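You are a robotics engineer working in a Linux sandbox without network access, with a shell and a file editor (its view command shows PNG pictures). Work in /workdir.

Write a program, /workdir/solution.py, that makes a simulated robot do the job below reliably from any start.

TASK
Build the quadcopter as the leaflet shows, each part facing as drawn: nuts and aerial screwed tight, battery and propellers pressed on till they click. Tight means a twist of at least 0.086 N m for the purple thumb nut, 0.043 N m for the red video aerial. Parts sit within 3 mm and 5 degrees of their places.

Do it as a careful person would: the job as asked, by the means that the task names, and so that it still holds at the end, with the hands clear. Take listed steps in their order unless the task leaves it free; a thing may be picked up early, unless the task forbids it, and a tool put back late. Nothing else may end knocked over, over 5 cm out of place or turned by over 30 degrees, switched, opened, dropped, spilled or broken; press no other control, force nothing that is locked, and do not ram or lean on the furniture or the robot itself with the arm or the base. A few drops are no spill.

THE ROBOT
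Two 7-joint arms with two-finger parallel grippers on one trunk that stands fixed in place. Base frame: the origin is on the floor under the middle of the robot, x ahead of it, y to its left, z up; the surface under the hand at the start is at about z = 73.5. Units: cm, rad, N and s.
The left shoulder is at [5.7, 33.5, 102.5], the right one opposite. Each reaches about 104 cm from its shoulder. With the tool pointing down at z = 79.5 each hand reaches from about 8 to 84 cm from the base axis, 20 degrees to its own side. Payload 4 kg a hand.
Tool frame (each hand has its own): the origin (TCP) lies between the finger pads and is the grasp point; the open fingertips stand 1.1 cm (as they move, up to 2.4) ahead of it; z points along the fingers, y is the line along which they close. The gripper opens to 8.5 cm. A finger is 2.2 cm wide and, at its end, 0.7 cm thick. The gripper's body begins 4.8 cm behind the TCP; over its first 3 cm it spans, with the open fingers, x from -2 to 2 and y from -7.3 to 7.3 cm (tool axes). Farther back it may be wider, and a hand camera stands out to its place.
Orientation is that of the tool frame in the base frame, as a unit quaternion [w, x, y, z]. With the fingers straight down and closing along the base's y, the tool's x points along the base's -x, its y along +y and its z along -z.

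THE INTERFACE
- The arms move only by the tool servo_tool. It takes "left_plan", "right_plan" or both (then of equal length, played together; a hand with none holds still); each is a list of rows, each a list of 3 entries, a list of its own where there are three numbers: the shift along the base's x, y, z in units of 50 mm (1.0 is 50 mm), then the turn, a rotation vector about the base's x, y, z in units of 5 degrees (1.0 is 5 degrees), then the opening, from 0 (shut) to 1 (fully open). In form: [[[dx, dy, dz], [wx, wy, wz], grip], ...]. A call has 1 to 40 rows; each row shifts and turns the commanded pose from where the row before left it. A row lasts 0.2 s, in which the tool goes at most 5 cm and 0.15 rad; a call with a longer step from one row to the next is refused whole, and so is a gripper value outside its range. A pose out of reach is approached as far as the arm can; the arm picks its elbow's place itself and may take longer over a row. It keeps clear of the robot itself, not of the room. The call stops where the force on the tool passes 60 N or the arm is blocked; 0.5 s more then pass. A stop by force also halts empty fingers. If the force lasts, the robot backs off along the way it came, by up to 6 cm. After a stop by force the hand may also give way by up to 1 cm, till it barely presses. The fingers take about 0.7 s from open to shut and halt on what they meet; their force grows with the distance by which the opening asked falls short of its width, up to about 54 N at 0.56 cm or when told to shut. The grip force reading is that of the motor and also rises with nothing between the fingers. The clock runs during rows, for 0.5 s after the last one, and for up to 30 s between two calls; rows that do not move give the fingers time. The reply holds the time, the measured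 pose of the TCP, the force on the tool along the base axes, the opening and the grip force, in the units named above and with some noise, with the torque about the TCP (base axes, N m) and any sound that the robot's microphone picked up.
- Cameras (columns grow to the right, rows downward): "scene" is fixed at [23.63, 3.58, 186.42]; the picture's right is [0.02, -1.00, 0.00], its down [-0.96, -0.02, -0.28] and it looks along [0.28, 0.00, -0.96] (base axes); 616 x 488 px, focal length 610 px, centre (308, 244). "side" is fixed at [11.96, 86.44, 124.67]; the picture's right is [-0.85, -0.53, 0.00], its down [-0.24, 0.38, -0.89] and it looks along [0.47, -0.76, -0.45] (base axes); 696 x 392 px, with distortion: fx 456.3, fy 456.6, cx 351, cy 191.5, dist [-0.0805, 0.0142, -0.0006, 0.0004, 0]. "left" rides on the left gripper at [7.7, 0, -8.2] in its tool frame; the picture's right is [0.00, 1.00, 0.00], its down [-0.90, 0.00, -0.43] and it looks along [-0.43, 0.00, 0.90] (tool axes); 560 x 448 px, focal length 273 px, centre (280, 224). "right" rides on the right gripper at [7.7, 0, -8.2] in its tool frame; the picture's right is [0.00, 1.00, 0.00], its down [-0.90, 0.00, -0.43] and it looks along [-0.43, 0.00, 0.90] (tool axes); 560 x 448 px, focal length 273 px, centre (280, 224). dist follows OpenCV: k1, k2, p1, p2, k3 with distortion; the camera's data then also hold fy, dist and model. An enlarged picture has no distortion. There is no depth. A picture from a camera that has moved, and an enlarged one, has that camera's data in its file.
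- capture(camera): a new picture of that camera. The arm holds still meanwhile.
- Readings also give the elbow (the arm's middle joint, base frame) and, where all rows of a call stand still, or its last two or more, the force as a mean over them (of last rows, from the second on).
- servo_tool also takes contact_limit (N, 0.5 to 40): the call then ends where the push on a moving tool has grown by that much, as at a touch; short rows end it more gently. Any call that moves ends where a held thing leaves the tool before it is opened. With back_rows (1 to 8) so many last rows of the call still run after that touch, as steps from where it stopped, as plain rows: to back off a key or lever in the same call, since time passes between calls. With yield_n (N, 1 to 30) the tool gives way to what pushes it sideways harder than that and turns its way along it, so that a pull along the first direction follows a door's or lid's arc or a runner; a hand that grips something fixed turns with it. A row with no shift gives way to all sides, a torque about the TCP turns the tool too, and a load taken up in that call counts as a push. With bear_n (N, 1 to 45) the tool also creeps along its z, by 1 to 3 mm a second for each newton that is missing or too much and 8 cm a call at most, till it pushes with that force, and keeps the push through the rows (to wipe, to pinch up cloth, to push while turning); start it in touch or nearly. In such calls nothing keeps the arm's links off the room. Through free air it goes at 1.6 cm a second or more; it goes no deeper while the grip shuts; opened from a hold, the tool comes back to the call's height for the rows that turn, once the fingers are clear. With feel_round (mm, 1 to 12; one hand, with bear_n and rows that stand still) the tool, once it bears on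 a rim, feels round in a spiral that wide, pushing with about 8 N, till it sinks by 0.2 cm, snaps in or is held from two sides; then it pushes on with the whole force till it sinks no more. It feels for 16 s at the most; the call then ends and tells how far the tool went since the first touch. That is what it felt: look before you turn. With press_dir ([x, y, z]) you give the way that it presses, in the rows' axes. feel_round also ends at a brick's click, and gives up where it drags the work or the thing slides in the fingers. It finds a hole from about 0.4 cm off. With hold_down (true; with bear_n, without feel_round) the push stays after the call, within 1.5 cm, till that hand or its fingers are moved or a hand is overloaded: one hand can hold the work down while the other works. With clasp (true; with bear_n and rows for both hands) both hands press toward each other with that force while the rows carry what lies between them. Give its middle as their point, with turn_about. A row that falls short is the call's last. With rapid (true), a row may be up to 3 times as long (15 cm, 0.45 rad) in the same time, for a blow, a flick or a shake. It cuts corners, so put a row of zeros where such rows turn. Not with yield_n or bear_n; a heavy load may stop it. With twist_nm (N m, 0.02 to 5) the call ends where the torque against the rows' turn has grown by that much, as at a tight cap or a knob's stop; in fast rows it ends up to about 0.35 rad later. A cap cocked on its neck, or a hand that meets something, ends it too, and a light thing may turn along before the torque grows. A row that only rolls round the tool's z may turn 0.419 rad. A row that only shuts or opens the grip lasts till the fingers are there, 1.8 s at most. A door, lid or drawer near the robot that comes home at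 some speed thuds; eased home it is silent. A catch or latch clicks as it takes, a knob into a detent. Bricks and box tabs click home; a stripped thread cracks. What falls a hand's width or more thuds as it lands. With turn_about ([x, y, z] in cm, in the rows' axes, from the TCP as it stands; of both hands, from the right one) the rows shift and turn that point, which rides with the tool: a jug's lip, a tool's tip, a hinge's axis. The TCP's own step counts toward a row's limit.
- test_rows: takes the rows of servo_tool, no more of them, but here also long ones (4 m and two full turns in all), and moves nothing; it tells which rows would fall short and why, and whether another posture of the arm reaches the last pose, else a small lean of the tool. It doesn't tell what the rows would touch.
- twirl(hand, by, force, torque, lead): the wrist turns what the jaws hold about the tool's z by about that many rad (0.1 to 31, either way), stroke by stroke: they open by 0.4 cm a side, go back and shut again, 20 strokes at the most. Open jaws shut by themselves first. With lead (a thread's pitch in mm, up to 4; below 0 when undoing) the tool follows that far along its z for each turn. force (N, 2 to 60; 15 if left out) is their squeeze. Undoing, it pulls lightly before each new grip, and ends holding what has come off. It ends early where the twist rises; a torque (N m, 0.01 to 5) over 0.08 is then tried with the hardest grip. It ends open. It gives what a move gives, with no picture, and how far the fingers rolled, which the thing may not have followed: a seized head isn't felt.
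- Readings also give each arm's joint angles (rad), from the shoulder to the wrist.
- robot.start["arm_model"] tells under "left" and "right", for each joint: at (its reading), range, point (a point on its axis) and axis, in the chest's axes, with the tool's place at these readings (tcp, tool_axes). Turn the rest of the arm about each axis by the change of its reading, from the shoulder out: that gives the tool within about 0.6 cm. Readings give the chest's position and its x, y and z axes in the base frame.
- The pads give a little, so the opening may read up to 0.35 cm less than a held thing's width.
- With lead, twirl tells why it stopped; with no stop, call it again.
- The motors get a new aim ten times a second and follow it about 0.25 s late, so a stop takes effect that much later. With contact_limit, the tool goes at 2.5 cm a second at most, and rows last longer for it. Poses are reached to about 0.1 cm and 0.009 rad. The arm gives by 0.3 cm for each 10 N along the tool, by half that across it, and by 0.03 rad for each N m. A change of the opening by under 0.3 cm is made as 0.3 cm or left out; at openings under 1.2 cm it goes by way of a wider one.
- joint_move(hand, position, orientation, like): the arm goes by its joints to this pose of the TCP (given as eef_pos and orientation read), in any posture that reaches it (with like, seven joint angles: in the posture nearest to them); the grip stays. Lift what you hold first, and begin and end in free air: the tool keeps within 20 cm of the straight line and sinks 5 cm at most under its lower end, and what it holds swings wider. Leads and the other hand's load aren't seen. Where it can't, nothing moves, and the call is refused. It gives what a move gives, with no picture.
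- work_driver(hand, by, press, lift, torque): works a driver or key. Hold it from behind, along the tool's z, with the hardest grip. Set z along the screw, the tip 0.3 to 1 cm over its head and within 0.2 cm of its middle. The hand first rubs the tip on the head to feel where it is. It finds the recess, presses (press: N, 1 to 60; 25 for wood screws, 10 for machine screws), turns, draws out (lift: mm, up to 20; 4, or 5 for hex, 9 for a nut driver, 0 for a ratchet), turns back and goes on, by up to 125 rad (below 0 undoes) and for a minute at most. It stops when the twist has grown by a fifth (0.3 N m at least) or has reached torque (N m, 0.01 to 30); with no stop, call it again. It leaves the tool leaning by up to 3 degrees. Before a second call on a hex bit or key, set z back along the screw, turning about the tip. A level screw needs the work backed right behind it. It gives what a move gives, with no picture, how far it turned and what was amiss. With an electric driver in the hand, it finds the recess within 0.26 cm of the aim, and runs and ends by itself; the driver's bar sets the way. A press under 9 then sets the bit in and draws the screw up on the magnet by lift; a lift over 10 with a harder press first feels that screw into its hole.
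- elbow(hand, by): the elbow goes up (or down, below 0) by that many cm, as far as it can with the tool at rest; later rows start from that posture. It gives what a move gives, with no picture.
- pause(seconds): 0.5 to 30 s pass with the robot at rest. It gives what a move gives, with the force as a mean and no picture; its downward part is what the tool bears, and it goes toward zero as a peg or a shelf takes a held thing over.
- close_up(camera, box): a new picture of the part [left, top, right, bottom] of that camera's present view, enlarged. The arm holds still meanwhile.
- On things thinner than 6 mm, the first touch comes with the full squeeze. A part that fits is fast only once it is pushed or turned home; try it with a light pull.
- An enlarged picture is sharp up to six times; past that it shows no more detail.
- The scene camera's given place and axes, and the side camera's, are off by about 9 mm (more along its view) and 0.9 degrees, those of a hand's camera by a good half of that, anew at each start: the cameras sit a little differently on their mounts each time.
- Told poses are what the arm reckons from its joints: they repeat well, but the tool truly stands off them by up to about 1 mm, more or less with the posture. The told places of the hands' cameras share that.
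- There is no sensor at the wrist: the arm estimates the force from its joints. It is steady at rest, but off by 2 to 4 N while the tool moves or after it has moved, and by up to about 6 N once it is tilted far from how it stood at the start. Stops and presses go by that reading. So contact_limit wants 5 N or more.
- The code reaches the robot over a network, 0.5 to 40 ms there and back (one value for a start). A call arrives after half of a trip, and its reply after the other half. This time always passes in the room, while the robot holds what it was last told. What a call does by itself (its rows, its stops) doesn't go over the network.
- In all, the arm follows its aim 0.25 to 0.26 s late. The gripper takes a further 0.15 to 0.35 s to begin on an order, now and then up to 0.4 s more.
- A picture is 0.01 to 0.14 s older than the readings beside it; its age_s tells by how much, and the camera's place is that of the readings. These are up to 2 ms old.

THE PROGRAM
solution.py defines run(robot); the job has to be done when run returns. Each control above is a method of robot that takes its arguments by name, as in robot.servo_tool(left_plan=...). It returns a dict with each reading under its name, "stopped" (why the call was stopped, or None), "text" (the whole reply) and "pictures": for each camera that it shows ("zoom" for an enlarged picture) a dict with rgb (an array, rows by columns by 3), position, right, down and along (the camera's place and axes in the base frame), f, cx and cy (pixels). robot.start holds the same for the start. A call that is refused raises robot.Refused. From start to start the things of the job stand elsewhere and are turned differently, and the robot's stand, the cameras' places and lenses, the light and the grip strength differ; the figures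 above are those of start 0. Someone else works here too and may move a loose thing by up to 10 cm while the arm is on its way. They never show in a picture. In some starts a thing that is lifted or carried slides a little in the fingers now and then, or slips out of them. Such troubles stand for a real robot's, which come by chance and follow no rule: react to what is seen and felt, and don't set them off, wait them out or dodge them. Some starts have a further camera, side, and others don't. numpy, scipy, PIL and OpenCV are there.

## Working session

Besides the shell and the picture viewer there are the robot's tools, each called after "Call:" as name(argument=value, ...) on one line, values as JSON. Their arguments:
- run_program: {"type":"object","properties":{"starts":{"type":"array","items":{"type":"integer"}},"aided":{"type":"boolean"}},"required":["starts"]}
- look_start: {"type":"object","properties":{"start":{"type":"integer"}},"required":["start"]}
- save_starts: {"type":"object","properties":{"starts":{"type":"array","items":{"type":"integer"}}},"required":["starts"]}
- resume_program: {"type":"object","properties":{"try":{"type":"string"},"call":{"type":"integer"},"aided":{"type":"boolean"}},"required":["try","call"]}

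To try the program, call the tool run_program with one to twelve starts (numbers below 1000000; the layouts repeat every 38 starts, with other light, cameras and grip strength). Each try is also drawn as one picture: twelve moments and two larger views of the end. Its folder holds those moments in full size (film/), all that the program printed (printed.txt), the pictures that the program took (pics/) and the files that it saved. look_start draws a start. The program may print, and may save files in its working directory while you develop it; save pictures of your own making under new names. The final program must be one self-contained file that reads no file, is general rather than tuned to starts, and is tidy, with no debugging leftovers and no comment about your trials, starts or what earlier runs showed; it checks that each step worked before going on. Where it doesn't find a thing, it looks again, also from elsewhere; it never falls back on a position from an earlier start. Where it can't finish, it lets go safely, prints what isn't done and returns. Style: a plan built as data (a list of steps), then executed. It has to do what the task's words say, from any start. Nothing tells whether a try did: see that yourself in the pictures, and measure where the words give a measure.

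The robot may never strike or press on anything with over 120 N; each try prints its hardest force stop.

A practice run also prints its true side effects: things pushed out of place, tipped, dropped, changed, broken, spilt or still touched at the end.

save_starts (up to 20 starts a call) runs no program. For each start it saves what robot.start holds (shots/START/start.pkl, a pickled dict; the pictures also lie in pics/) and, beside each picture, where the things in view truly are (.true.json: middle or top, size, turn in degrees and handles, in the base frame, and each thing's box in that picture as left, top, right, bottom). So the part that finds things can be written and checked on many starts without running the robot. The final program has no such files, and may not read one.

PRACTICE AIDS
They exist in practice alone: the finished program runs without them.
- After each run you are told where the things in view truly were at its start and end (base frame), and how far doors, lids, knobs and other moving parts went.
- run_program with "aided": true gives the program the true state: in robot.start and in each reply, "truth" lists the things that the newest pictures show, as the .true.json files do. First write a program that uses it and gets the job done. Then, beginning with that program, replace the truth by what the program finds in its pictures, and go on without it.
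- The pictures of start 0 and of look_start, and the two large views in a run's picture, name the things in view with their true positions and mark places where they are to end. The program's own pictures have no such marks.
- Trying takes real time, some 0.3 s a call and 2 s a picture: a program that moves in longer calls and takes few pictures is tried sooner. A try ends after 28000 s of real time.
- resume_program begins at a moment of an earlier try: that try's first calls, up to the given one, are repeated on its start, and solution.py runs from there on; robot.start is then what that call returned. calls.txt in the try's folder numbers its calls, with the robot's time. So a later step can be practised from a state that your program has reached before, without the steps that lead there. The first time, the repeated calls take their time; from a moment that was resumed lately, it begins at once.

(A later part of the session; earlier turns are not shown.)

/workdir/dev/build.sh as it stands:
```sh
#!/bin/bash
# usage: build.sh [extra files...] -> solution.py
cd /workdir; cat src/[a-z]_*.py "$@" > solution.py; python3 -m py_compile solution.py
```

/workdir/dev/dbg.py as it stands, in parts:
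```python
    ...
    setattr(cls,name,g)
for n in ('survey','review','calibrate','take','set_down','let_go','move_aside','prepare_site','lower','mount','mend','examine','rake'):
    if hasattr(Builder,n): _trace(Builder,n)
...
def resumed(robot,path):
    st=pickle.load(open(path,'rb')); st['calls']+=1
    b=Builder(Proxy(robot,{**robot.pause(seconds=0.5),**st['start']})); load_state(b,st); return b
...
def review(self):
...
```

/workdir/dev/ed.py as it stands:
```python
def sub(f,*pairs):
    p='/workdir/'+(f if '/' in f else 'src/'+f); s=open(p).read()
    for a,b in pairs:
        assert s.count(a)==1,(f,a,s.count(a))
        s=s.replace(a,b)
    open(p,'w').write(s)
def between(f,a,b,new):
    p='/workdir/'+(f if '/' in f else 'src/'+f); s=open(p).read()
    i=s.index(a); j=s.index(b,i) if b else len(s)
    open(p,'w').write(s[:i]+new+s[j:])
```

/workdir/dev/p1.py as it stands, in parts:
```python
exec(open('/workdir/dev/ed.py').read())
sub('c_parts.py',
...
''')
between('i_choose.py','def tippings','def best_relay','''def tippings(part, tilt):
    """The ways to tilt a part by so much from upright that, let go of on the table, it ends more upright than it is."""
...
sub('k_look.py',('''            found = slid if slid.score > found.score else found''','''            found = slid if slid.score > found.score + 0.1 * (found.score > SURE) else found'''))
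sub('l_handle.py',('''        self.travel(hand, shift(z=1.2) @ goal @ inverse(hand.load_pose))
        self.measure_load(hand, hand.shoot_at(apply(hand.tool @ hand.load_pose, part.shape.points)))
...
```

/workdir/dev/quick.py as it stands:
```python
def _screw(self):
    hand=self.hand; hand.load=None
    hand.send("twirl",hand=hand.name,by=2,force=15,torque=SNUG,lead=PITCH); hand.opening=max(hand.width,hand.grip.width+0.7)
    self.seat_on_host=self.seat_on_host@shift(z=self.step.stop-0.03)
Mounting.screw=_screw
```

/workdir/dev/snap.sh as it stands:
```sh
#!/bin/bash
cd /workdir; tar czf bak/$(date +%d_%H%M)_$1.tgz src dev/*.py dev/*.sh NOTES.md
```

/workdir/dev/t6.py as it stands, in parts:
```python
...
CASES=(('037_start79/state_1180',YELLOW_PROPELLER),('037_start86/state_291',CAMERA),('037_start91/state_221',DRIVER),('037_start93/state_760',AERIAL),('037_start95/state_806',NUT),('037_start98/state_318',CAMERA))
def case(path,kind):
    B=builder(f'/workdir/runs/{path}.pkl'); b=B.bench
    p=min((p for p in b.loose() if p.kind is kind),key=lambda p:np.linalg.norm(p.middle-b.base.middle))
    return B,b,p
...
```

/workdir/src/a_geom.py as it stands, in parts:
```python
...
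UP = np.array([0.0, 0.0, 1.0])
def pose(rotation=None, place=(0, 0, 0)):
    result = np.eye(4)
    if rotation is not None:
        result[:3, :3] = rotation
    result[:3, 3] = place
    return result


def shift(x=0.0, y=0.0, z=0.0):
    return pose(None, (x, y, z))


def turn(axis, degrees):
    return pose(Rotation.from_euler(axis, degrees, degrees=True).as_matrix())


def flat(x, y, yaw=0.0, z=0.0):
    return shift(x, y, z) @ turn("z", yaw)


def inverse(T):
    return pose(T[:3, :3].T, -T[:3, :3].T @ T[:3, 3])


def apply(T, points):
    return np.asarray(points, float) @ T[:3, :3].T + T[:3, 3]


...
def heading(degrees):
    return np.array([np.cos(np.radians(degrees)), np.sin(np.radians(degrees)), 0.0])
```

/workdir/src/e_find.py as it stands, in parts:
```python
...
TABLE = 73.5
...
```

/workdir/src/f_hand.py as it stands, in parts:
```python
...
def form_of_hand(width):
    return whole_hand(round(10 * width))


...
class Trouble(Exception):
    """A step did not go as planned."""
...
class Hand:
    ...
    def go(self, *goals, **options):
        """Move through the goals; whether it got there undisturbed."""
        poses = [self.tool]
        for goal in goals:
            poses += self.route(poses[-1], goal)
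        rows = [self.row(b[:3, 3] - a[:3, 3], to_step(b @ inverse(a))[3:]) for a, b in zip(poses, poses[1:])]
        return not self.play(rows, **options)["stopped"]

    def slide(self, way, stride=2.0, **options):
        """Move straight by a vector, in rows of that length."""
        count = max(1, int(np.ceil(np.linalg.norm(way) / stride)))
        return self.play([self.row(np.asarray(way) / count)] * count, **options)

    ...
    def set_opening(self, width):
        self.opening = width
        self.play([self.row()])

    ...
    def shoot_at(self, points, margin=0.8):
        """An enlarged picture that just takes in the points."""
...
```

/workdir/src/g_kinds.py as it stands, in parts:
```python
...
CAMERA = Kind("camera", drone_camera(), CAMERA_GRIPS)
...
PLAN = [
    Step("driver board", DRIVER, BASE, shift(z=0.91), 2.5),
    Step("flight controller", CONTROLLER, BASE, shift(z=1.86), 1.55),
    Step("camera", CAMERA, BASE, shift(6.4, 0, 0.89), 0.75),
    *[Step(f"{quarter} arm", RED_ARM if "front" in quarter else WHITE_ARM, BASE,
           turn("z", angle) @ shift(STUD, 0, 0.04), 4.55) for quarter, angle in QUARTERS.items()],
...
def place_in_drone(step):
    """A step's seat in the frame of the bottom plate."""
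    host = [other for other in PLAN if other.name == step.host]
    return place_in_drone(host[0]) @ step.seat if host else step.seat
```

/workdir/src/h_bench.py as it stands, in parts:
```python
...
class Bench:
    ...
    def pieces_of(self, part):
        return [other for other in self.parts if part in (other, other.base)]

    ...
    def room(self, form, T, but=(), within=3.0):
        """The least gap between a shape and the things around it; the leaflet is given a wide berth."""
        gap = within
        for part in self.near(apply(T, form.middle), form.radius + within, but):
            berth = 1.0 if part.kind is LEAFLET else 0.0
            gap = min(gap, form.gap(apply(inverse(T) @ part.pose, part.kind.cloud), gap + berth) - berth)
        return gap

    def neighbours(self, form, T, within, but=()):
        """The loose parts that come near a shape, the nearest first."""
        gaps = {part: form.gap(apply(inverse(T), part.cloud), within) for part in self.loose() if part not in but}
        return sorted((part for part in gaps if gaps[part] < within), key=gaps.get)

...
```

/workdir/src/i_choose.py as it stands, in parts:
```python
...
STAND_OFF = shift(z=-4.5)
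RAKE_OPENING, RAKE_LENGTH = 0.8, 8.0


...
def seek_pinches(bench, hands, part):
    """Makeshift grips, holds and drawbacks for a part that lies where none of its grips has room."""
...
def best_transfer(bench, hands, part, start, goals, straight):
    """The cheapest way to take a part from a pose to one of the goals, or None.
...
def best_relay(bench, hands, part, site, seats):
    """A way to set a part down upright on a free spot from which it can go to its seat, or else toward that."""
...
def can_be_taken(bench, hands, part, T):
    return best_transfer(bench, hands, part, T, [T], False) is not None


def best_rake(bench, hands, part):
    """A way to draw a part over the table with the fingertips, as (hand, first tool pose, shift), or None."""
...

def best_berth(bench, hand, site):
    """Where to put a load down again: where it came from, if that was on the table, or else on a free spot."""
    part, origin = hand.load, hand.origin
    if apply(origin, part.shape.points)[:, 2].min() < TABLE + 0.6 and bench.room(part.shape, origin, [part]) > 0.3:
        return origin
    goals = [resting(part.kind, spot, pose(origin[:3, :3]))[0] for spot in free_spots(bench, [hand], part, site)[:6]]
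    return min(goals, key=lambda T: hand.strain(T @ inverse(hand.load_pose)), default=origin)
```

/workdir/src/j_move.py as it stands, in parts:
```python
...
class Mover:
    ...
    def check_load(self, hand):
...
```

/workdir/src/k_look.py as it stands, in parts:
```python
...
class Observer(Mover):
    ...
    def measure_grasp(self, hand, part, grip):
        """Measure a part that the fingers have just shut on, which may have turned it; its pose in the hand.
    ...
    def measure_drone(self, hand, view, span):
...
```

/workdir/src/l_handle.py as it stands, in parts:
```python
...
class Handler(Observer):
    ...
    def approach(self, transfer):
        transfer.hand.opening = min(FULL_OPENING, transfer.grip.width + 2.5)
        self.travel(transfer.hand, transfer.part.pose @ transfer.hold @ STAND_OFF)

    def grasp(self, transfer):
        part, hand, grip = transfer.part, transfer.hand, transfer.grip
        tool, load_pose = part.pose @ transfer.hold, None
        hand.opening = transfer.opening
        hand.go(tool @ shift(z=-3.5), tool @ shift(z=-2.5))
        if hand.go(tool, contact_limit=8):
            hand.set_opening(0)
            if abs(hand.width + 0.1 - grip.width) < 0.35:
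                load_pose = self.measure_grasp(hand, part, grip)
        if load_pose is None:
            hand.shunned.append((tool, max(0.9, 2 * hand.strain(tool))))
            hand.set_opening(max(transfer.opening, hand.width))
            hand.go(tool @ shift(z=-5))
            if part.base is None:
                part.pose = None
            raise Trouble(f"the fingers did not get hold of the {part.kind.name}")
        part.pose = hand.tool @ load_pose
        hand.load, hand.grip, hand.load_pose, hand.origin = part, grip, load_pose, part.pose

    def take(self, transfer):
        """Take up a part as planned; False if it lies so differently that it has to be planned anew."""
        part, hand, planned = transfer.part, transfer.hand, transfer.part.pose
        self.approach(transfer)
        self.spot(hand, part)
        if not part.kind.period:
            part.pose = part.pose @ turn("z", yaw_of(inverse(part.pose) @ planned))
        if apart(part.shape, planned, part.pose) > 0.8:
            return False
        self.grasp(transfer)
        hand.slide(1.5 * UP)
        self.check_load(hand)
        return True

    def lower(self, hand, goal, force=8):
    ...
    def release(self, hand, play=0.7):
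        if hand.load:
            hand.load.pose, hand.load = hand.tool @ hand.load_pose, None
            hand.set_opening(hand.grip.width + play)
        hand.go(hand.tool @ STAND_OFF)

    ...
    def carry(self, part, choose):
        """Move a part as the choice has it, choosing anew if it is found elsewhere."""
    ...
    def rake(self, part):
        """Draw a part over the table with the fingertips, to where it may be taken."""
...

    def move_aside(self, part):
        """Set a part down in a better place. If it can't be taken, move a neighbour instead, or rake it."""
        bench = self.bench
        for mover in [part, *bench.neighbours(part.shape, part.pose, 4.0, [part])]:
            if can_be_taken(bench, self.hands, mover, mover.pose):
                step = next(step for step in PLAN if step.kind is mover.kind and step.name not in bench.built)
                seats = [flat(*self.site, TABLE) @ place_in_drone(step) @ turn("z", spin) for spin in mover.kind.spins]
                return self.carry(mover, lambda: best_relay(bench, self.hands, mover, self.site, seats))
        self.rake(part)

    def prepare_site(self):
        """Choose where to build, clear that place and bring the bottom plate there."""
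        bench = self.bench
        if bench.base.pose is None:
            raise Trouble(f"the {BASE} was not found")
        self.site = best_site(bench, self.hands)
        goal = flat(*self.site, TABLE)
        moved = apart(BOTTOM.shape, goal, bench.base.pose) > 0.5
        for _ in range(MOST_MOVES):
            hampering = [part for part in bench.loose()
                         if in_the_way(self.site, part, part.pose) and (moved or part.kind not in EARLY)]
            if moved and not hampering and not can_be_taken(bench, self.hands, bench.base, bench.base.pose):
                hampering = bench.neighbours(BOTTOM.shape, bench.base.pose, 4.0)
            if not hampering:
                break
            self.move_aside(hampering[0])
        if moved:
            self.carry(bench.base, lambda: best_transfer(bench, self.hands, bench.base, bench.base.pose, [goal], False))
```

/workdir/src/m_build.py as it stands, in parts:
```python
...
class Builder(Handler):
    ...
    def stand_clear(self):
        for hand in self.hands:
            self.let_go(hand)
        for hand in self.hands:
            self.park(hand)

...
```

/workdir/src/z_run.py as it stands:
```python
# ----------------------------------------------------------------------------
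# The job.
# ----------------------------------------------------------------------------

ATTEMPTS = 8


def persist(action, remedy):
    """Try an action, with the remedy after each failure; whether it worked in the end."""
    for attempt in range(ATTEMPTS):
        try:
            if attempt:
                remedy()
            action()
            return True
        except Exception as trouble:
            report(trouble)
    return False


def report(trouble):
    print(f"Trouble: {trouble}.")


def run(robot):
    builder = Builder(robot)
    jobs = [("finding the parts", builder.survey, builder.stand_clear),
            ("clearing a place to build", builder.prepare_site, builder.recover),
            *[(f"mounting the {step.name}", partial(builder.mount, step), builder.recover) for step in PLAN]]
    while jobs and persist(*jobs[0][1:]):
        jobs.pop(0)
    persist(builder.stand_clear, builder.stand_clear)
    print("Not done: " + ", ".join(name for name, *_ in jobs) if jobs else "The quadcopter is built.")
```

```bash
cd /workdir && python - <<'E'
exec(open('/workdir/dev/ed.py').read())
sub('i_choose.py',
 ('''def best_berth(bench, hand, site):''','''def best_drag(bench, hands):
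    """A way to drag the drone clear of what lies against it, as (hold on one of its parts, shift), or None."""
    pieces = bench.pieces_of(bench.base)
    holds = [best_transfer(bench, hands, piece, piece.pose, [piece.pose], True) for piece in pieces]

    def merit(way):
        rooms = [bench.room(bench.drone.shape, shift(*share * way) @ bench.base.pose, pieces) for share in (0.3, 0.6, 1)]
        reach = min(np.linalg.norm((bench.base.middle + way - hand.shoulder)[:2]) for hand in hands)
        return sum(rooms) + 3 * min(0, *rooms) - 0.1 * abs(reach - 50)
    way = max((DRAG_LENGTH * heading(angle) for angle in range(0, 360, 20)), key=merit)
    return (min(filter(None, holds), key=lambda hold: hold.cost), way) if any(holds) else None


def way_out(bench, hand):
    """The shift after which a load can be lifted straight up, since something may hang over it."""
    forms = [(hand.load.shape, hand.tool @ hand.load_pose), (form_of_hand(hand.width), hand.tool)]

    def drawback(way):
        shifts = [*np.linspace(0, way, 6)[1:], *(way + rise * UP for rise in np.arange(0, 6, 0.25))]
        overlaps = [-bench.room(form, shift(*step) @ T, [hand.load], 0.0) for step in shifts for form, T in forms]
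        return sum(overlaps) + np.linalg.norm(way) / 10
    ways = [0.3 * UP + length * heading(angle) for length in (1.5, 3.5) for angle in range(0, 360, 30)]
    return 0.3 * UP if drawback(0.3 * UP) < 0.15 else min([0.3 * UP, *ways], key=drawback)


def best_berth(bench, hand, site):'''),
 ("RAKE_OPENING, RAKE_LENGTH = 0.8, 8.0\n","RAKE_OPENING, RAKE_LENGTH, DRAG_LENGTH = 0.8, 8.0, 3.5\n"))
sub('l_handle.py',
 ('''        hand.slide(1.5 * UP)
        self.check_load(hand)
        return True
''','''        way = way_out(self.bench, hand)
        hand.go(*([shift(*way) @ hand.tool] if way[:2].any() else []), shift(*way + 1.2 * UP) @ hand.tool)
        self.check_load(hand)
        return True
'''))
between('l_handle.py','    def move_aside(self, part):','    def prepare_site','''    def drag_drone(self):
        """Drag the drone a little way over the table, to get at a part that lies against it."""
        choice = best_drag(self.bench, self.hands)
        if choice is None:
            raise Trouble("there is no way to drag the drone")
        transfer, way = choice
        hand, base = transfer.hand, self.bench.base
        self.approach(transfer)
        self.measure_drone(hand, hand.shoot_at(base.cloud), 1.0)
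        if self.close_in(transfer):
            start = hand.tool
            hand.slide(way, 0.5, contact_limit=15)
            base.pose = hand.tool @ inverse(start) @ base.pose
        hand.set_opening(max(transfer.opening, hand.width))
        self.release(hand)
        self.review()

    def relay(self, part):
        step = next(step for step in PLAN if step.kind is part.kind and step.name not in self.bench.built)
        seats = [flat(*self.site, TABLE) @ place_in_drone(step) @ turn("z", spin) for spin in part.kind.spins]
        self.carry(part, lambda: best_relay(self.bench, self.hands, part, self.site, seats))

    def move_aside(self, part):
        """Set a part down in a better place. If it can't be taken, move a neighbour, or rake it, or pinch it somehow."""
        bench = self.bench
        for mover in [part, *bench.neighbours(part.shape, part.pose, 4.0, [part])]:
            if can_be_taken(bench, self.hands, mover, mover.pose):
                return self.relay(mover)
        if best_rake(bench, self.hands, part):
            return self.rake(part)
        part.pinches = seek_pinches(bench, self.hands, part)
        if can_be_taken(bench, self.hands, part, part.pose):
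            return self.relay(part)
        if part not in bench.neighbours(bench.drone.shape, bench.base.pose, 3.0):
            raise Trouble(f"there is no way to take the {part.kind.name}")
        self.drag_drone()

''')
between('l_handle.py','    def grasp(self, transfer):','        if load_pose is None:','''    def close_in(self, transfer):
        """Bring the fingers round a part and shut them; whether they then stand as wide as its grip."""
        hand, tool = transfer.hand, transfer.part.pose @ transfer.hold
        hand.opening = transfer.opening
        hand.go(tool @ shift(z=-3.5), tool @ shift(z=-2.5))
        if not hand.go(tool, contact_limit=8):
            return False
        hand.set_opening(0)
        return abs(hand.width + 0.1 - transfer.grip.width) < 0.35

    def grasp(self, transfer):
        part, hand, grip = transfer.part, transfer.hand, transfer.grip
        tool = part.pose @ transfer.hold
        load_pose = self.measure_grasp(hand, part, grip) if self.close_in(transfer) else None
''')
sub('z_run.py',("ATTEMPTS = 8","ATTEMPTS = 10"))
E
sed -i "s/'examine','rake')/'examine','rake','drag_drone')/" dev/dbg.py
cat > /tmp/t.py <<'E'
src=open('/workdir/dev/t6.py').read().split("if __name__")[0]; exec(src)
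B,b,p=case(*CASES[4]); t=time.time(); tr,way=best_drag(b,B.hands); print(tr.part.kind.name,tr.hand.name,tr.grip.point,way.round(1),apply(inverse(b.base.pose),way+b.base.pose[:3,3]).round(1),time.time()-t, p in b.neighbours(b.drone.shape,b.base.pose,3.0))
b.base.pose=shift(*way)@b.base.pose; print(can_be_taken(b,B.hands,p,p.pose))
for c in (0,2,3,5):
    B,b,p=case(*CASES[c]); p.pinches=seek_pinches(b,B.hands,p); tr=best_transfer(b,B.hands,p,p.pose,[p.pose],False)
    if not tr: print(c,None); continue
    class H: load=p; tool=p.pose@tr.hold; load_pose=inverse(tr.hold); width=tr.grip.width
    t=time.time(); print(c,len(p.pinches),way_out(b,H).round(1),round(time.time()-t,1))
E
python /tmp/t.py
```

```text
top plate left (0, 0, 0.9) [-3.3  1.2  0. ] [ 3.3 -1.1 -0. ] 1.6301088333129883 True
True
0 6 [0.  0.  0.3] 0.3
2 35 [0.  0.  0.3] 0.1
3 1 [-1.3  0.7  0.3] 3.9
5 60 [0.  0.  0.3] 0.1
```

```bash
cd /workdir; cat > dev/x2.py <<'E'
QUIET=False
def run(robot):
    s=int(os.getcwd().split('start')[-1]); n={91:221,93:760,95:806,98:318,79:1180,86:291}[s]
    b=resumed(robot,f'/workdir/runs/037_start{s}/state_{n}.pkl')
    step=next(s for s in PLAN if s.name not in b.bench.built)
    if s==86: next(p for p in b.bench.parts if p.kind is CAMERA).pose=None
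    print(step.name,persist(partial(b.mount,step),b.recover))
    b.stand_clear()
E
dev/build.sh dev/dbg.py dev/quick.py dev/x2.py
```

```text
(no output)
```

Call:
resume_program(try="037_start91", call=221)

```text
start 91: the program ran to its end; ended at 563 s after 64 calls; force stops 0; side effects: none; picture: runs/038_start91/film.png
truly, at the start (base frame, cm): drone bottom plate middle [69.1, 9.1, 76.2], turned -96.0 degrees; blue motor driver board middle [55.6, 8.6, 74.1], turned 149.0 degrees; purple flight controller middle [45.2, 2.9, 74.1], turned 91.0 degrees; small drone camera middle [65.3, -13.2, 74.8], turned 94.0 degrees; drone top plate middle [52.6, 41.1, 74.1], turned 153.0 degrees; red motor arm middle [60.4, 26.7, 76.0], turned -25.0 degrees; red motor arm middle [75.0, 51.6, 76.0], turned 34.0 degrees; white motor arm middle [55.2, -6.5, 76.0], turned -15.0 degrees; white motor arm middle [79.9, 35.0, 76.0], turned -161.0 degrees; purple thumb nut middle [47.7, 13.9, 74.4], turned -55.0 degrees; purple thumb nut middle [55.6, 1.0, 74.4], turned 144.0 degrees; purple thumb nut middle [62.4, 19.8, 74.4], turned -146.0 degrees; purple thumb nut middle [69.2, 18.6, 74.4], turned 48.0 degrees; red video aerial middle [86.9, 30.6, 74.3], turned 0.0 degrees; grey flight battery middle [76.5, -6.2, 75.0], turned 115.0 degrees; yellow propeller middle [53.0, -27.1, 74.6], turned -135.0 degrees
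truly, at the end (base frame, cm): drone bottom plate middle [59.8, -26.0, 76.2], turned -97.0 degrees; blue motor driver board middle [60.8, -26.1, 75.0], turned -97.0 degrees; purple flight controller middle [45.2, 2.9, 74.1], turned 91.0 degrees; small drone camera middle [65.3, -13.2, 74.8], turned 94.0 degrees; drone top plate middle [52.6, 41.1, 74.1], turned 153.0 degrees; red motor arm middle [60.4, 26.7, 76.0], turned -25.0 degrees; red motor arm middle [75.0, 51.6, 76.0], turned 34.0 degrees; white motor arm middle [55.2, -6.5, 76.0], turned -15.0 degrees; white motor arm middle [79.9, 35.0, 76.0], turned -161.0 degrees; purple thumb nut middle [47.7, 13.9, 74.4], turned -55.0 degrees; purple thumb nut middle [55.6, 1.0, 74.4], turned 144.0 degrees; purple thumb nut middle [62.4, 19.8, 74.4], turned -146.0 degrees; purple thumb nut middle [69.2, 18.6, 74.4], turned 48.0 degrees; red video aerial middle [86.9, 30.6, 74.3], turned 0.0 degrees; grey flight battery middle [76.5, -6.2, 75.0], turned 115.0 degrees; yellow propeller middle [65.5, 33.5, 74.6], turned -135.0 degrees
driver board True
```

Call:
resume_program(try="037_start98", call=318)

```text
start 98: the program ran to its end; ended at 1005 s after 163 calls; force stops 0; side effects: none; picture: runs/039_start98/film.png
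truly, at the start (base frame, cm): drone bottom plate middle [67.9, -15.4, 76.2], turned 10.0 degrees; blue motor driver board middle [51.5, 5.3, 74.1], turned 80.0 degrees; purple flight controller middle [55.7, -26.0, 74.1], turned -7.0 degrees; small drone camera middle [80.4, -1.7, 74.8], turned -83.0 degrees; drone top plate middle [92.6, 20.7, 74.1], turned 115.0 degrees; red motor arm middle [48.3, 12.7, 76.0], turned -23.0 degrees; red motor arm middle [61.6, 16.7, 76.0], turned 85.0 degrees; white motor arm middle [63.7, 3.7, 76.0], turned -1.0 degrees; white motor arm middle [70.6, 14.9, 76.0], turned 89.0 degrees; purple thumb nut middle [55.2, -8.9, 74.4], turned 125.0 degrees; purple thumb nut middle [56.4, 16.1, 74.4], turned 163.0 degrees; purple thumb nut middle [73.0, 4.3, 74.4], turned 68.0 degrees; purple thumb nut middle [55.0, -13.5, 74.4], turned 122.0 degrees; red video aerial middle [82.6, -13.8, 74.3], turned 4.0 degrees; grey flight battery middle [70.3, -36.9, 75.0], turned 118.0 degrees; yellow propeller middle [44.8, -26.1, 74.6], turned -93.0 degrees
truly, at the end (base frame, cm): drone bottom plate middle [60.2, -26.1, 76.2], turned 25.0 degrees; blue motor driver board middle [59.8, -25.2, 75.0], turned 25.0 degrees; purple flight controller middle [60.2, -26.0, 76.0], turned 26.0 degrees; small drone camera middle [63.2, -32.3, 75.7], turned 25.0 degrees; drone top plate middle [92.6, 20.7, 74.1], turned 115.0 degrees; red motor arm middle [48.3, 12.7, 76.0], turned -23.0 degrees; red motor arm middle [61.6, 16.7, 76.0], turned 85.0 degrees; white motor arm middle [63.7, 3.7, 76.0], turned -1.0 degrees; white motor arm middle [70.6, 14.9, 76.0], turned 89.0 degrees; purple thumb nut middle [55.2, -8.9, 74.4], turned 125.0 degrees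; purple thumb nut middle [56.4, 16.1, 74.4], turned 163.0 degrees; purple thumb nut middle [73.0, 4.3, 74.4], turned 68.0 degrees; purple thumb nut middle [55.0, -13.5, 74.4], turned 122.0 degrees; red video aerial middle [82.6, -13.8, 74.3], turned 4.0 degrees; grey flight battery middle [70.3, -36.9, 75.0], turned 118.0 degrees; yellow propeller middle [64.6, -54.4, 74.6], turned -90.0 degrees
386 the camera is not where it was
camera True
```

Call:
resume_program(try="037_start86", call=291)

```text
start 86: the program ran to its end; ended at 1016 s after 179 calls; force stops 0; side effects: none; picture: runs/040_start86/film.png
truly, at the start (base frame, cm): drone bottom plate middle [55.3, 5.1, 76.2], turned 179.0 degrees; blue motor driver board middle [43.1, -0.7, 74.1], turned -16.0 degrees; purple flight controller middle [35.7, 2.3, 74.1], turned 160.0 degrees; small drone camera middle [40.8, -7.5, 74.8], turned -157.0 degrees; drone top plate middle [46.7, 40.9, 74.1], turned -93.0 degrees; red motor arm middle [41.1, 17.0, 76.0], turned -149.0 degrees; red motor arm middle [60.1, 42.1, 76.0], turned -110.0 degrees; white motor arm middle [69.2, 6.6, 76.0], turned -72.0 degrees; white motor arm middle [58.1, 28.9, 76.0], turned -128.0 degrees; purple thumb nut middle [68.2, 47.3, 74.4], turned -126.0 degrees; purple thumb nut middle [60.0, 17.4, 74.4], turned 116.0 degrees; purple thumb nut middle [44.1, 56.6, 74.4], turned 87.0 degrees; purple thumb nut middle [80.9, 34.6, 74.4], turned -107.0 degrees; red video aerial middle [35.5, 38.0, 74.3], turned 3.0 degrees; grey flight battery middle [72.4, -7.7, 75.0], turned -162.0 degrees; yellow propeller middle [42.8, -23.9, 74.6], turned -90.0 degrees
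truly, at the end (base frame, cm): drone bottom plate middle [55.3, 5.1, 76.2], turned 179.0 degrees; blue motor driver board middle [55.3, 4.1, 75.0], turned 179.0 degrees; purple flight controller middle [55.3, 4.9, 76.0], turned 179.0 degrees; small drone camera middle [55.4, 11.9, 75.7], turned 180.0 degrees; drone top plate middle [46.7, 40.9, 74.1], turned -93.0 degrees; red motor arm middle [41.1, 17.0, 76.0], turned -149.0 degrees; red motor arm middle [60.1, 42.1, 76.0], turned -110.0 degrees; white motor arm middle [69.2, 6.6, 76.0], turned -72.0 degrees; white motor arm middle [58.1, 28.9, 76.0], turned -128.0 degrees; purple thumb nut middle [68.2, 47.3, 74.4], turned -126.0 degrees; purple thumb nut middle [60.0, 17.4, 74.4], turned 116.0 degrees; purple thumb nut middle [44.1, 56.6, 74.4], turned 87.0 degrees; purple thumb nut middle [80.9, 34.6, 74.4], turned -107.0 degrees; red video aerial middle [35.5, 38.0, 74.3], turned 3.0 degrees; grey flight battery middle [72.4, -7.7, 75.0], turned -162.0 degrees; yellow propeller middle [42.8, -23.9, 74.6], turned -90.0 degrees
292 the camera was not found
camera True
```

```bash
cd /workdir; dev/snap.sh ctx7c; tail -3 solution.py
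```

```text
    if s==86: next(p for p in b.bench.parts if p.kind is CAMERA).pose=None
    print(step.name,persist(partial(b.mount,step),b.recover))
    b.stand_clear()
```

Call:
resume_program(try="037_start95", call=806)

```text
start 95: the program ran to its end; ended at 1932 s after 149 calls; force stops 0; side effects: none; picture: runs/041_start95/film.png
truly, at the start (base frame, cm): drone bottom plate middle [69.4, 5.0, 76.2], turned -90.0 degrees; blue motor driver board middle [70.1, -14.8, 74.1], turned 37.0 degrees; purple flight controller middle [55.0, 2.6, 74.1], turned -76.0 degrees; small drone camera middle [69.6, -7.4, 74.8], turned 10.0 degrees; drone top plate middle [71.1, 51.5, 74.1], turned -21.0 degrees; red motor arm middle [61.7, 30.1, 76.0], turned -91.0 degrees; red motor arm middle [84.2, 19.9, 76.0], turned -164.0 degrees; white motor arm middle [55.2, 44.0, 76.0], turned 23.0 degrees; white motor arm middle [68.5, 18.1, 76.0], turned -142.0 degrees; purple thumb nut middle [56.5, 56.0, 74.4], turned 38.0 degrees; purple thumb nut middle [57.2, 26.3, 74.4], turned 63.0 degrees; purple thumb nut middle [76.5, 39.8, 74.4], turned -52.0 degrees; purple thumb nut middle [83.7, 42.5, 74.4], turned 150.0 degrees; red video aerial middle [67.8, 30.8, 74.3], turned -135.0 degrees; grey flight battery middle [53.0, -5.7, 75.0], turned -123.0 degrees; yellow propeller middle [56.6, -17.4, 74.6], turned -65.0 degrees
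truly, at the end (base frame, cm): drone bottom plate middle [58.6, 25.4, 76.2], turned -93.0 degrees; blue motor driver board middle [59.6, 25.3, 75.0], turned -92.0 degrees; purple flight controller middle [58.8, 25.4, 76.0], turned -93.0 degrees; small drone camera middle [51.8, 25.6, 75.7], turned -93.0 degrees; drone top plate middle [58.6, 25.4, 78.1], turned -93.0 degrees; red motor arm middle [52.2, 19.2, 76.0], turned -135.0 degrees; red motor arm middle [52.8, 32.1, 76.0], turned 130.0 degrees; white motor arm middle [65.0, 18.8, 76.0], turned -45.0 degrees; white motor arm middle [65.6, 31.4, 76.0], turned 40.0 degrees; purple thumb nut middle [55.6, 28.9, 79.0], turned -80.0 degrees; purple thumb nut middle [55.2, 22.1, 79.0], turned -67.0 degrees; purple thumb nut middle [62.3, 28.6, 79.0], turned 130.0 degrees; purple thumb nut middle [62.0, 21.8, 79.0], turned 21.0 degrees; red video aerial middle [77.9, -18.1, 74.3], turned 134.0 degrees; grey flight battery middle [53.0, -5.7, 75.0], turned -123.0 degrees; yellow propeller middle [56.6, -17.4, 74.6], turned -65.0 degrees
847 the thumb nut is not where it was
rear right nut True
```

Call:
resume_program(try="037_start93", call=760)

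```text
start 93: the program ran to its end; ended at 1634 s after 77 calls; force stops 0; side effects: none; picture: runs/042_start93/film.png
truly, at the start (base frame, cm): drone bottom plate middle [70.0, -2.8, 76.2], turned 178.0 degrees; blue motor driver board middle [42.4, 0.5, 74.1], turned 62.0 degrees; purple flight controller middle [51.0, 1.2, 74.1], turned -120.0 degrees; small drone camera middle [40.3, 28.2, 74.8], turned 161.0 degrees; drone top plate middle [48.1, 41.6, 74.1], turned 81.0 degrees; red motor arm middle [48.3, 28.5, 76.0], turned 116.0 degrees; red motor arm middle [58.9, 24.9, 76.0], turned 87.0 degrees; white motor arm middle [50.7, 9.3, 76.0], turned 172.0 degrees; white motor arm middle [82.2, 30.3, 76.0], turned 124.0 degrees; purple thumb nut middle [67.1, 17.9, 74.4], turned -20.0 degrees; purple thumb nut middle [69.2, 36.1, 74.4], turned -62.0 degrees; purple thumb nut middle [70.0, 12.0, 74.4], turned 134.0 degrees; purple thumb nut middle [80.2, 7.8, 74.4], turned 42.0 degrees; red video aerial middle [59.6, 41.5, 74.3], turned -164.0 degrees; grey flight battery middle [78.5, -26.8, 75.0], turned 169.0 degrees; yellow propeller middle [45.7, -21.7, 74.6], turned -62.0 degrees
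truly, at the end (base frame, cm): drone bottom plate middle [51.8, -3.7, 76.2], turned 176.0 degrees; blue motor driver board middle [51.7, -4.7, 75.0], turned 176.0 degrees; purple flight controller middle [59.1, 8.6, 74.1], turned -148.0 degrees; small drone camera middle [52.2, 3.2, 75.7], turned 176.0 degrees; drone top plate middle [51.8, -3.7, 78.1], turned 176.0 degrees; red motor arm middle [45.7, 2.9, 76.0], turned 133.0 degrees; red motor arm middle [58.5, 2.1, 76.0], turned 42.0 degrees; white motor arm middle [45.0, -9.9, 76.0], turned -137.0 degrees; white motor arm middle [57.8, -10.6, 76.0], turned -48.0 degrees; purple thumb nut middle [55.4, -0.7, 79.0], turned -159.0 degrees; purple thumb nut middle [69.2, 36.1, 74.4], turned -62.0 degrees; purple thumb nut middle [48.2, -7.0, 79.0], turned 22.0 degrees; purple thumb nut middle [54.9, -7.5, 79.0], turned -18.0 degrees; red video aerial middle [51.4, -10.3, 81.7], turned 109.0 degrees; grey flight battery middle [78.5, -26.8, 75.0], turned 169.0 degrees; yellow propeller middle [51.1, -23.7, 74.6], turned -62.0 degrees
764 the aerial is not where it was
aerial True
```

Call:
resume_program(try="037_start79", call=1180)

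```text
start 79: the program ran to its end; ended at 3559 s after 511 calls; force stops 0; side effects: none; picture: runs/043_start79/film.png
truly, at the start (base frame, cm): drone bottom plate middle [59.1, -7.6, 76.2], turned 92.0 degrees; blue motor driver board middle [72.6, -10.0, 74.1], turned 1.0 degrees; purple flight controller middle [47.3, 6.1, 74.1], turned -69.0 degrees; small drone camera middle [62.2, 15.0, 74.8], turned -176.0 degrees; drone top plate middle [55.3, 42.6, 74.1], turned -81.0 degrees; red motor arm middle [41.3, 18.2, 76.0], turned -5.0 degrees; red motor arm middle [61.4, 23.8, 76.0], turned 75.0 degrees; white motor arm middle [51.3, 15.9, 76.0], turned 94.0 degrees; white motor arm middle [68.2, 11.3, 76.0], turned 74.0 degrees; purple thumb nut middle [45.4, 33.0, 74.4], turned -74.0 degrees; purple thumb nut middle [43.7, 12.5, 74.4], turned 119.0 degrees; purple thumb nut middle [82.1, 19.2, 74.4], turned 68.0 degrees; purple thumb nut middle [75.0, 30.2, 74.4], turned -165.0 degrees; red video aerial middle [75.1, 37.3, 74.3], turned 143.0 degrees; grey flight battery middle [43.6, -11.3, 75.0], turned 83.0 degrees; yellow propeller middle [46.3, -27.4, 74.6], turned -69.0 degrees
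truly, at the end (base frame, cm): drone bottom plate middle [52.7, -5.9, 76.2], turned 89.0 degrees; blue motor driver board middle [51.7, -5.9, 75.0], turned 89.0 degrees; purple flight controller middle [52.6, -5.9, 76.0], turned 89.0 degrees; small drone camera middle [59.6, -6.0, 75.7], turned 89.0 degrees; drone top plate middle [52.7, -5.9, 78.1], turned 89.0 degrees; red motor arm middle [58.8, -12.4, 76.0], turned -47.0 degrees; red motor arm middle [58.9, 0.5, 76.0], turned 46.0 degrees; white motor arm middle [46.2, 0.5, 76.0], turned 136.0 degrees; white motor arm middle [46.1, -12.2, 76.0], turned -134.0 degrees; purple thumb nut middle [49.1, -9.2, 79.0], turned 48.0 degrees; purple thumb nut middle [56.0, -2.5, 79.0], turned -29.0 degrees; purple thumb nut middle [49.2, -2.4, 79.0], turned -36.0 degrees; purple thumb nut middle [55.9, -9.3, 79.0], turned 126.0 degrees; red video aerial middle [46.2, -5.7, 81.7], turned 78.0 degrees; grey flight battery middle [52.6, -5.9, 79.3], turned 89.0 degrees; yellow propeller middle [62.2, -16.1, 78.8], turned -46.0 degrees
1213 the fingers did not get hold of the yellow propell
1268 the yellow propeller is not where it was
1323 the yellow propeller is not where it was
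1379 the yellow propeller is not where it was
1434 the yellow propeller is not where it was
1479 the yellow propeller is not where it was
1534 the yellow propeller is not where it was
1589 the yellow propeller is not where it was
1634 the yellow propeller is not where it was
1689 the yellow propeller is not where it was
rear left propeller False
```

```bash
cd /workdir; for r in 039_start98 041_start95 042_start93; do echo == $r; grep -E "> (take|drag|rake)|TROUBLE|fit#.* spot|measure_grasp" runs/$r/log.txt | cut -c1-130 | head -12; done; echo == 79;  grep -E "> (take|drag|rake|exam)|TROUBLE|fit#.* spot|measure_grasp" runs/043_start79/log.txt | cut -c1-140 | head -24; ls runs/042_start93/film
```

```text
== 039_start98
[319] > take camera[62.4, -28.9, 76.3] right lean23/33 open2.2 cost3.66 real 308
[321]   fit#321 spot camera score 0.90 n733 d[0.01, -0.09, 0.0] rot[0.0, -0.0, -0.2]
[325]   fit#325 measure_grasp camera score 0.82 n272 d[0.05, 0.04, 0.06] rot[0.4, 0.2, 0.2]
[383] > take camera[50.2, -0.0, 74.7] right lean0/0 open3.9 cost0.25 real 429
[386]   fit#386 spot camera score 0.01 n623 d[0.28, -0.04, -0.0] rot[0.0, -0.0, -11.7]
[386] TROUBLE the camera is not where it was
[457] > take camera[58.5, -1.0, 74.7] right lean0/0 open3.9 cost0.24 real 536
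[460]   fit#460 spot camera score 1.00 n578 d[0.04, 0.05, 0.0] rot[-0.0, -0.0, 0.0]
[464]   fit#464 measure_grasp camera score 1.00 n413 d[-0.02, -0.0, -0.02] rot[-0.2, -0.1, -0.1]
== 041_start95
[807] > drag_drone real 963
[844] > take thumb nut[69.1, 28.8, 74.4] left lean35/35 open3.0 cost2.81 real 1096
[847]   fit#847 spot thumb nut score 0.43 n156 d[-0.01, 0.08, 0.0] rot[-0.0, 0.0, 1.4]
[847] TROUBLE the thumb nut is not where it was
[889] > take thumb nut[69.1, 28.7, 74.4] left lean35/35 open2.3 cost2.79 real 1228
[891]   fit#891 spot thumb nut score 0.88 n396 d[0.0, 0.02, -0.0] rot[0.0, 0.0, 5.4]
[895]   fit#895 measure_grasp thumb nut score 1.00 n363 d[-0.04, -0.06, -0.02] rot[-0.0, -0.0, 1.6]
[912] > take thumb nut[51.8, 1.6, 74.2] left lean24/48 open3.0 cost1.42 real 1268
[914]   fit#914 spot thumb nut score 0.96 n458 d[0.01, -0.02, -0.01] rot[0.0, -0.0, 0.9]
[918]   fit#918 measure_grasp thumb nut score 0.73 n349 d[-0.05, -0.1, -0.02] rot[-0.0, 0.1, -0.1]
[935] > take thumb nut[51.6, 5.8, 74.4] left lean0/0 open3.0 cost0.01 real 1298
[937]   fit#937 spot thumb nut score 0.88 n473 d[-0.01, -0.02, -0.0] rot[-0.0, -0.0, 9.4]
== 042_start93
[761] > take aerial[53.1, -4.8, 78.7] left lean5/5 open3.3 cost3.22 real 1069
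[764]   fit#764 spot aerial score 0.12 n381 d[-0.11, -0.04, -0.0] rot[-0.0, -0.0, 0.5]
[764] TROUBLE the aerial is not where it was
[806] > take aerial[58.9, 43.4, 74.2] left lean36/53 open3.3 cost1.63 real 1142
[808]   fit#808 spot aerial score 0.87 n461 d[0.06, -0.18, 0.0] rot[-0.0, -0.0, -0.3]
[812]   fit#812 measure_grasp aerial score 0.77 n477 d[0.01, -0.21, -0.01] rot[-0.1, -0.0, -0.7]
[819]   fit#819 spot aerial score 0.70 n505 d[-0.03, -0.15, -0.0] rot[0.0, 0.0, 5.9]
[819] > take aerial[58.0, 43.9, 77.1] left lean0/0 open3.3 cost0.06 real 1159
[821]   fit#821 spot aerial score 0.75 n548 d[-0.02, 0.11, 0.0] rot[0.0, -0.0, -2.6]
[825]   fit#825 measure_grasp aerial score 0.82 n468 d[0.02, 0.02, -0.0] rot[-0.2, -0.6, 0.6]
== 79
[1181] > take yellow propeller[47.0, 1.8, 75.2] left lean38/38 open2.2 cost3.83 real 1421
[1183]   fit#1183 spot yellow propeller score 0.93 n855 d[0.09, 0.03, 0.0] rot[-0.0, 0.0, -0.1]
[1187]   fit#1187 measure_grasp yellow propeller score 0.87 n737 d[0.03, 0.01, 0.01] rot[-0.1, -0.1, -1.5]
[1194] > examine yellow propeller[50.0, 12.0, 75.3] real 1451
[1205] > take yellow propeller[49.9, 12.0, 75.2] right lean35/56 open3.0 cost4.35 real 1478
[1208]   fit#1208 spot yellow propeller score 0.86 n1050 d[-0.3, 0.16, -0.0] rot[-0.0, 0.0, 0.4]
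[1213] TROUBLE the fingers did not get hold of the yellow propeller
[1244] > examine yellow propeller[62.0, -15.1, 74.6] real 1528
[1254] > examine yellow propeller[53.9, 15.2, 76.8] real 1548
[1265] > take yellow propeller[55.3, 14.4, 74.1] right lean52/59 open2.9 cost6.52 real 1571
[1268]   fit#1268 spot yellow propeller score 0.48 n800 d[-0.73, -0.26, -0.0] rot[-0.0, -0.0, 0.2]
[1268] TROUBLE the yellow propeller is not where it was
[1299] > examine yellow propeller[62.0, -15.0, 74.6] real 1617
[1309] > examine yellow propeller[53.1, 14.9, 75.6] real 1637
[1320] > take yellow propeller[54.0, 16.7, 74.1] right lean52/59 open2.9 cost6.57 real 1661
[1323]   fit#1323 spot yellow propeller score 0.50 n806 d[-0.77, -0.29, -0.0] rot[0.0, 0.0, 0.1]
[1323] TROUBLE the yellow propeller is not where it was
[1355] > examine yellow propeller[62.0, -15.0, 74.6] real 1708
[1365] > examine yellow propeller[54.1, 16.8, 74.8] real 1729
[1376] > take yellow propeller[55.3, 14.4, 74.1] right lean52/59 open2.9 cost6.52 real 1753
[1379]   fit#1379 spot yellow propeller score 0.49 n807 d[-0.77, -0.29, -0.0] rot[-0.0, 0.0, -0.0]
[1379] TROUBLE the yellow propeller is not where it was
[1410] > examine yellow propeller[62.0, -15.0, 74.6] real 1800
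[1420] > examine yellow propeller[52.8, 14.4, 75.6] real 1821
00_0s.png
01_46s.png
02_119s.png
03_170s.png
04_251s.png
05_352s.png
06_549s.png
07_779s.png
08_966s.png
09_1133s.png
10_1409s.png
11_1634s.png
```

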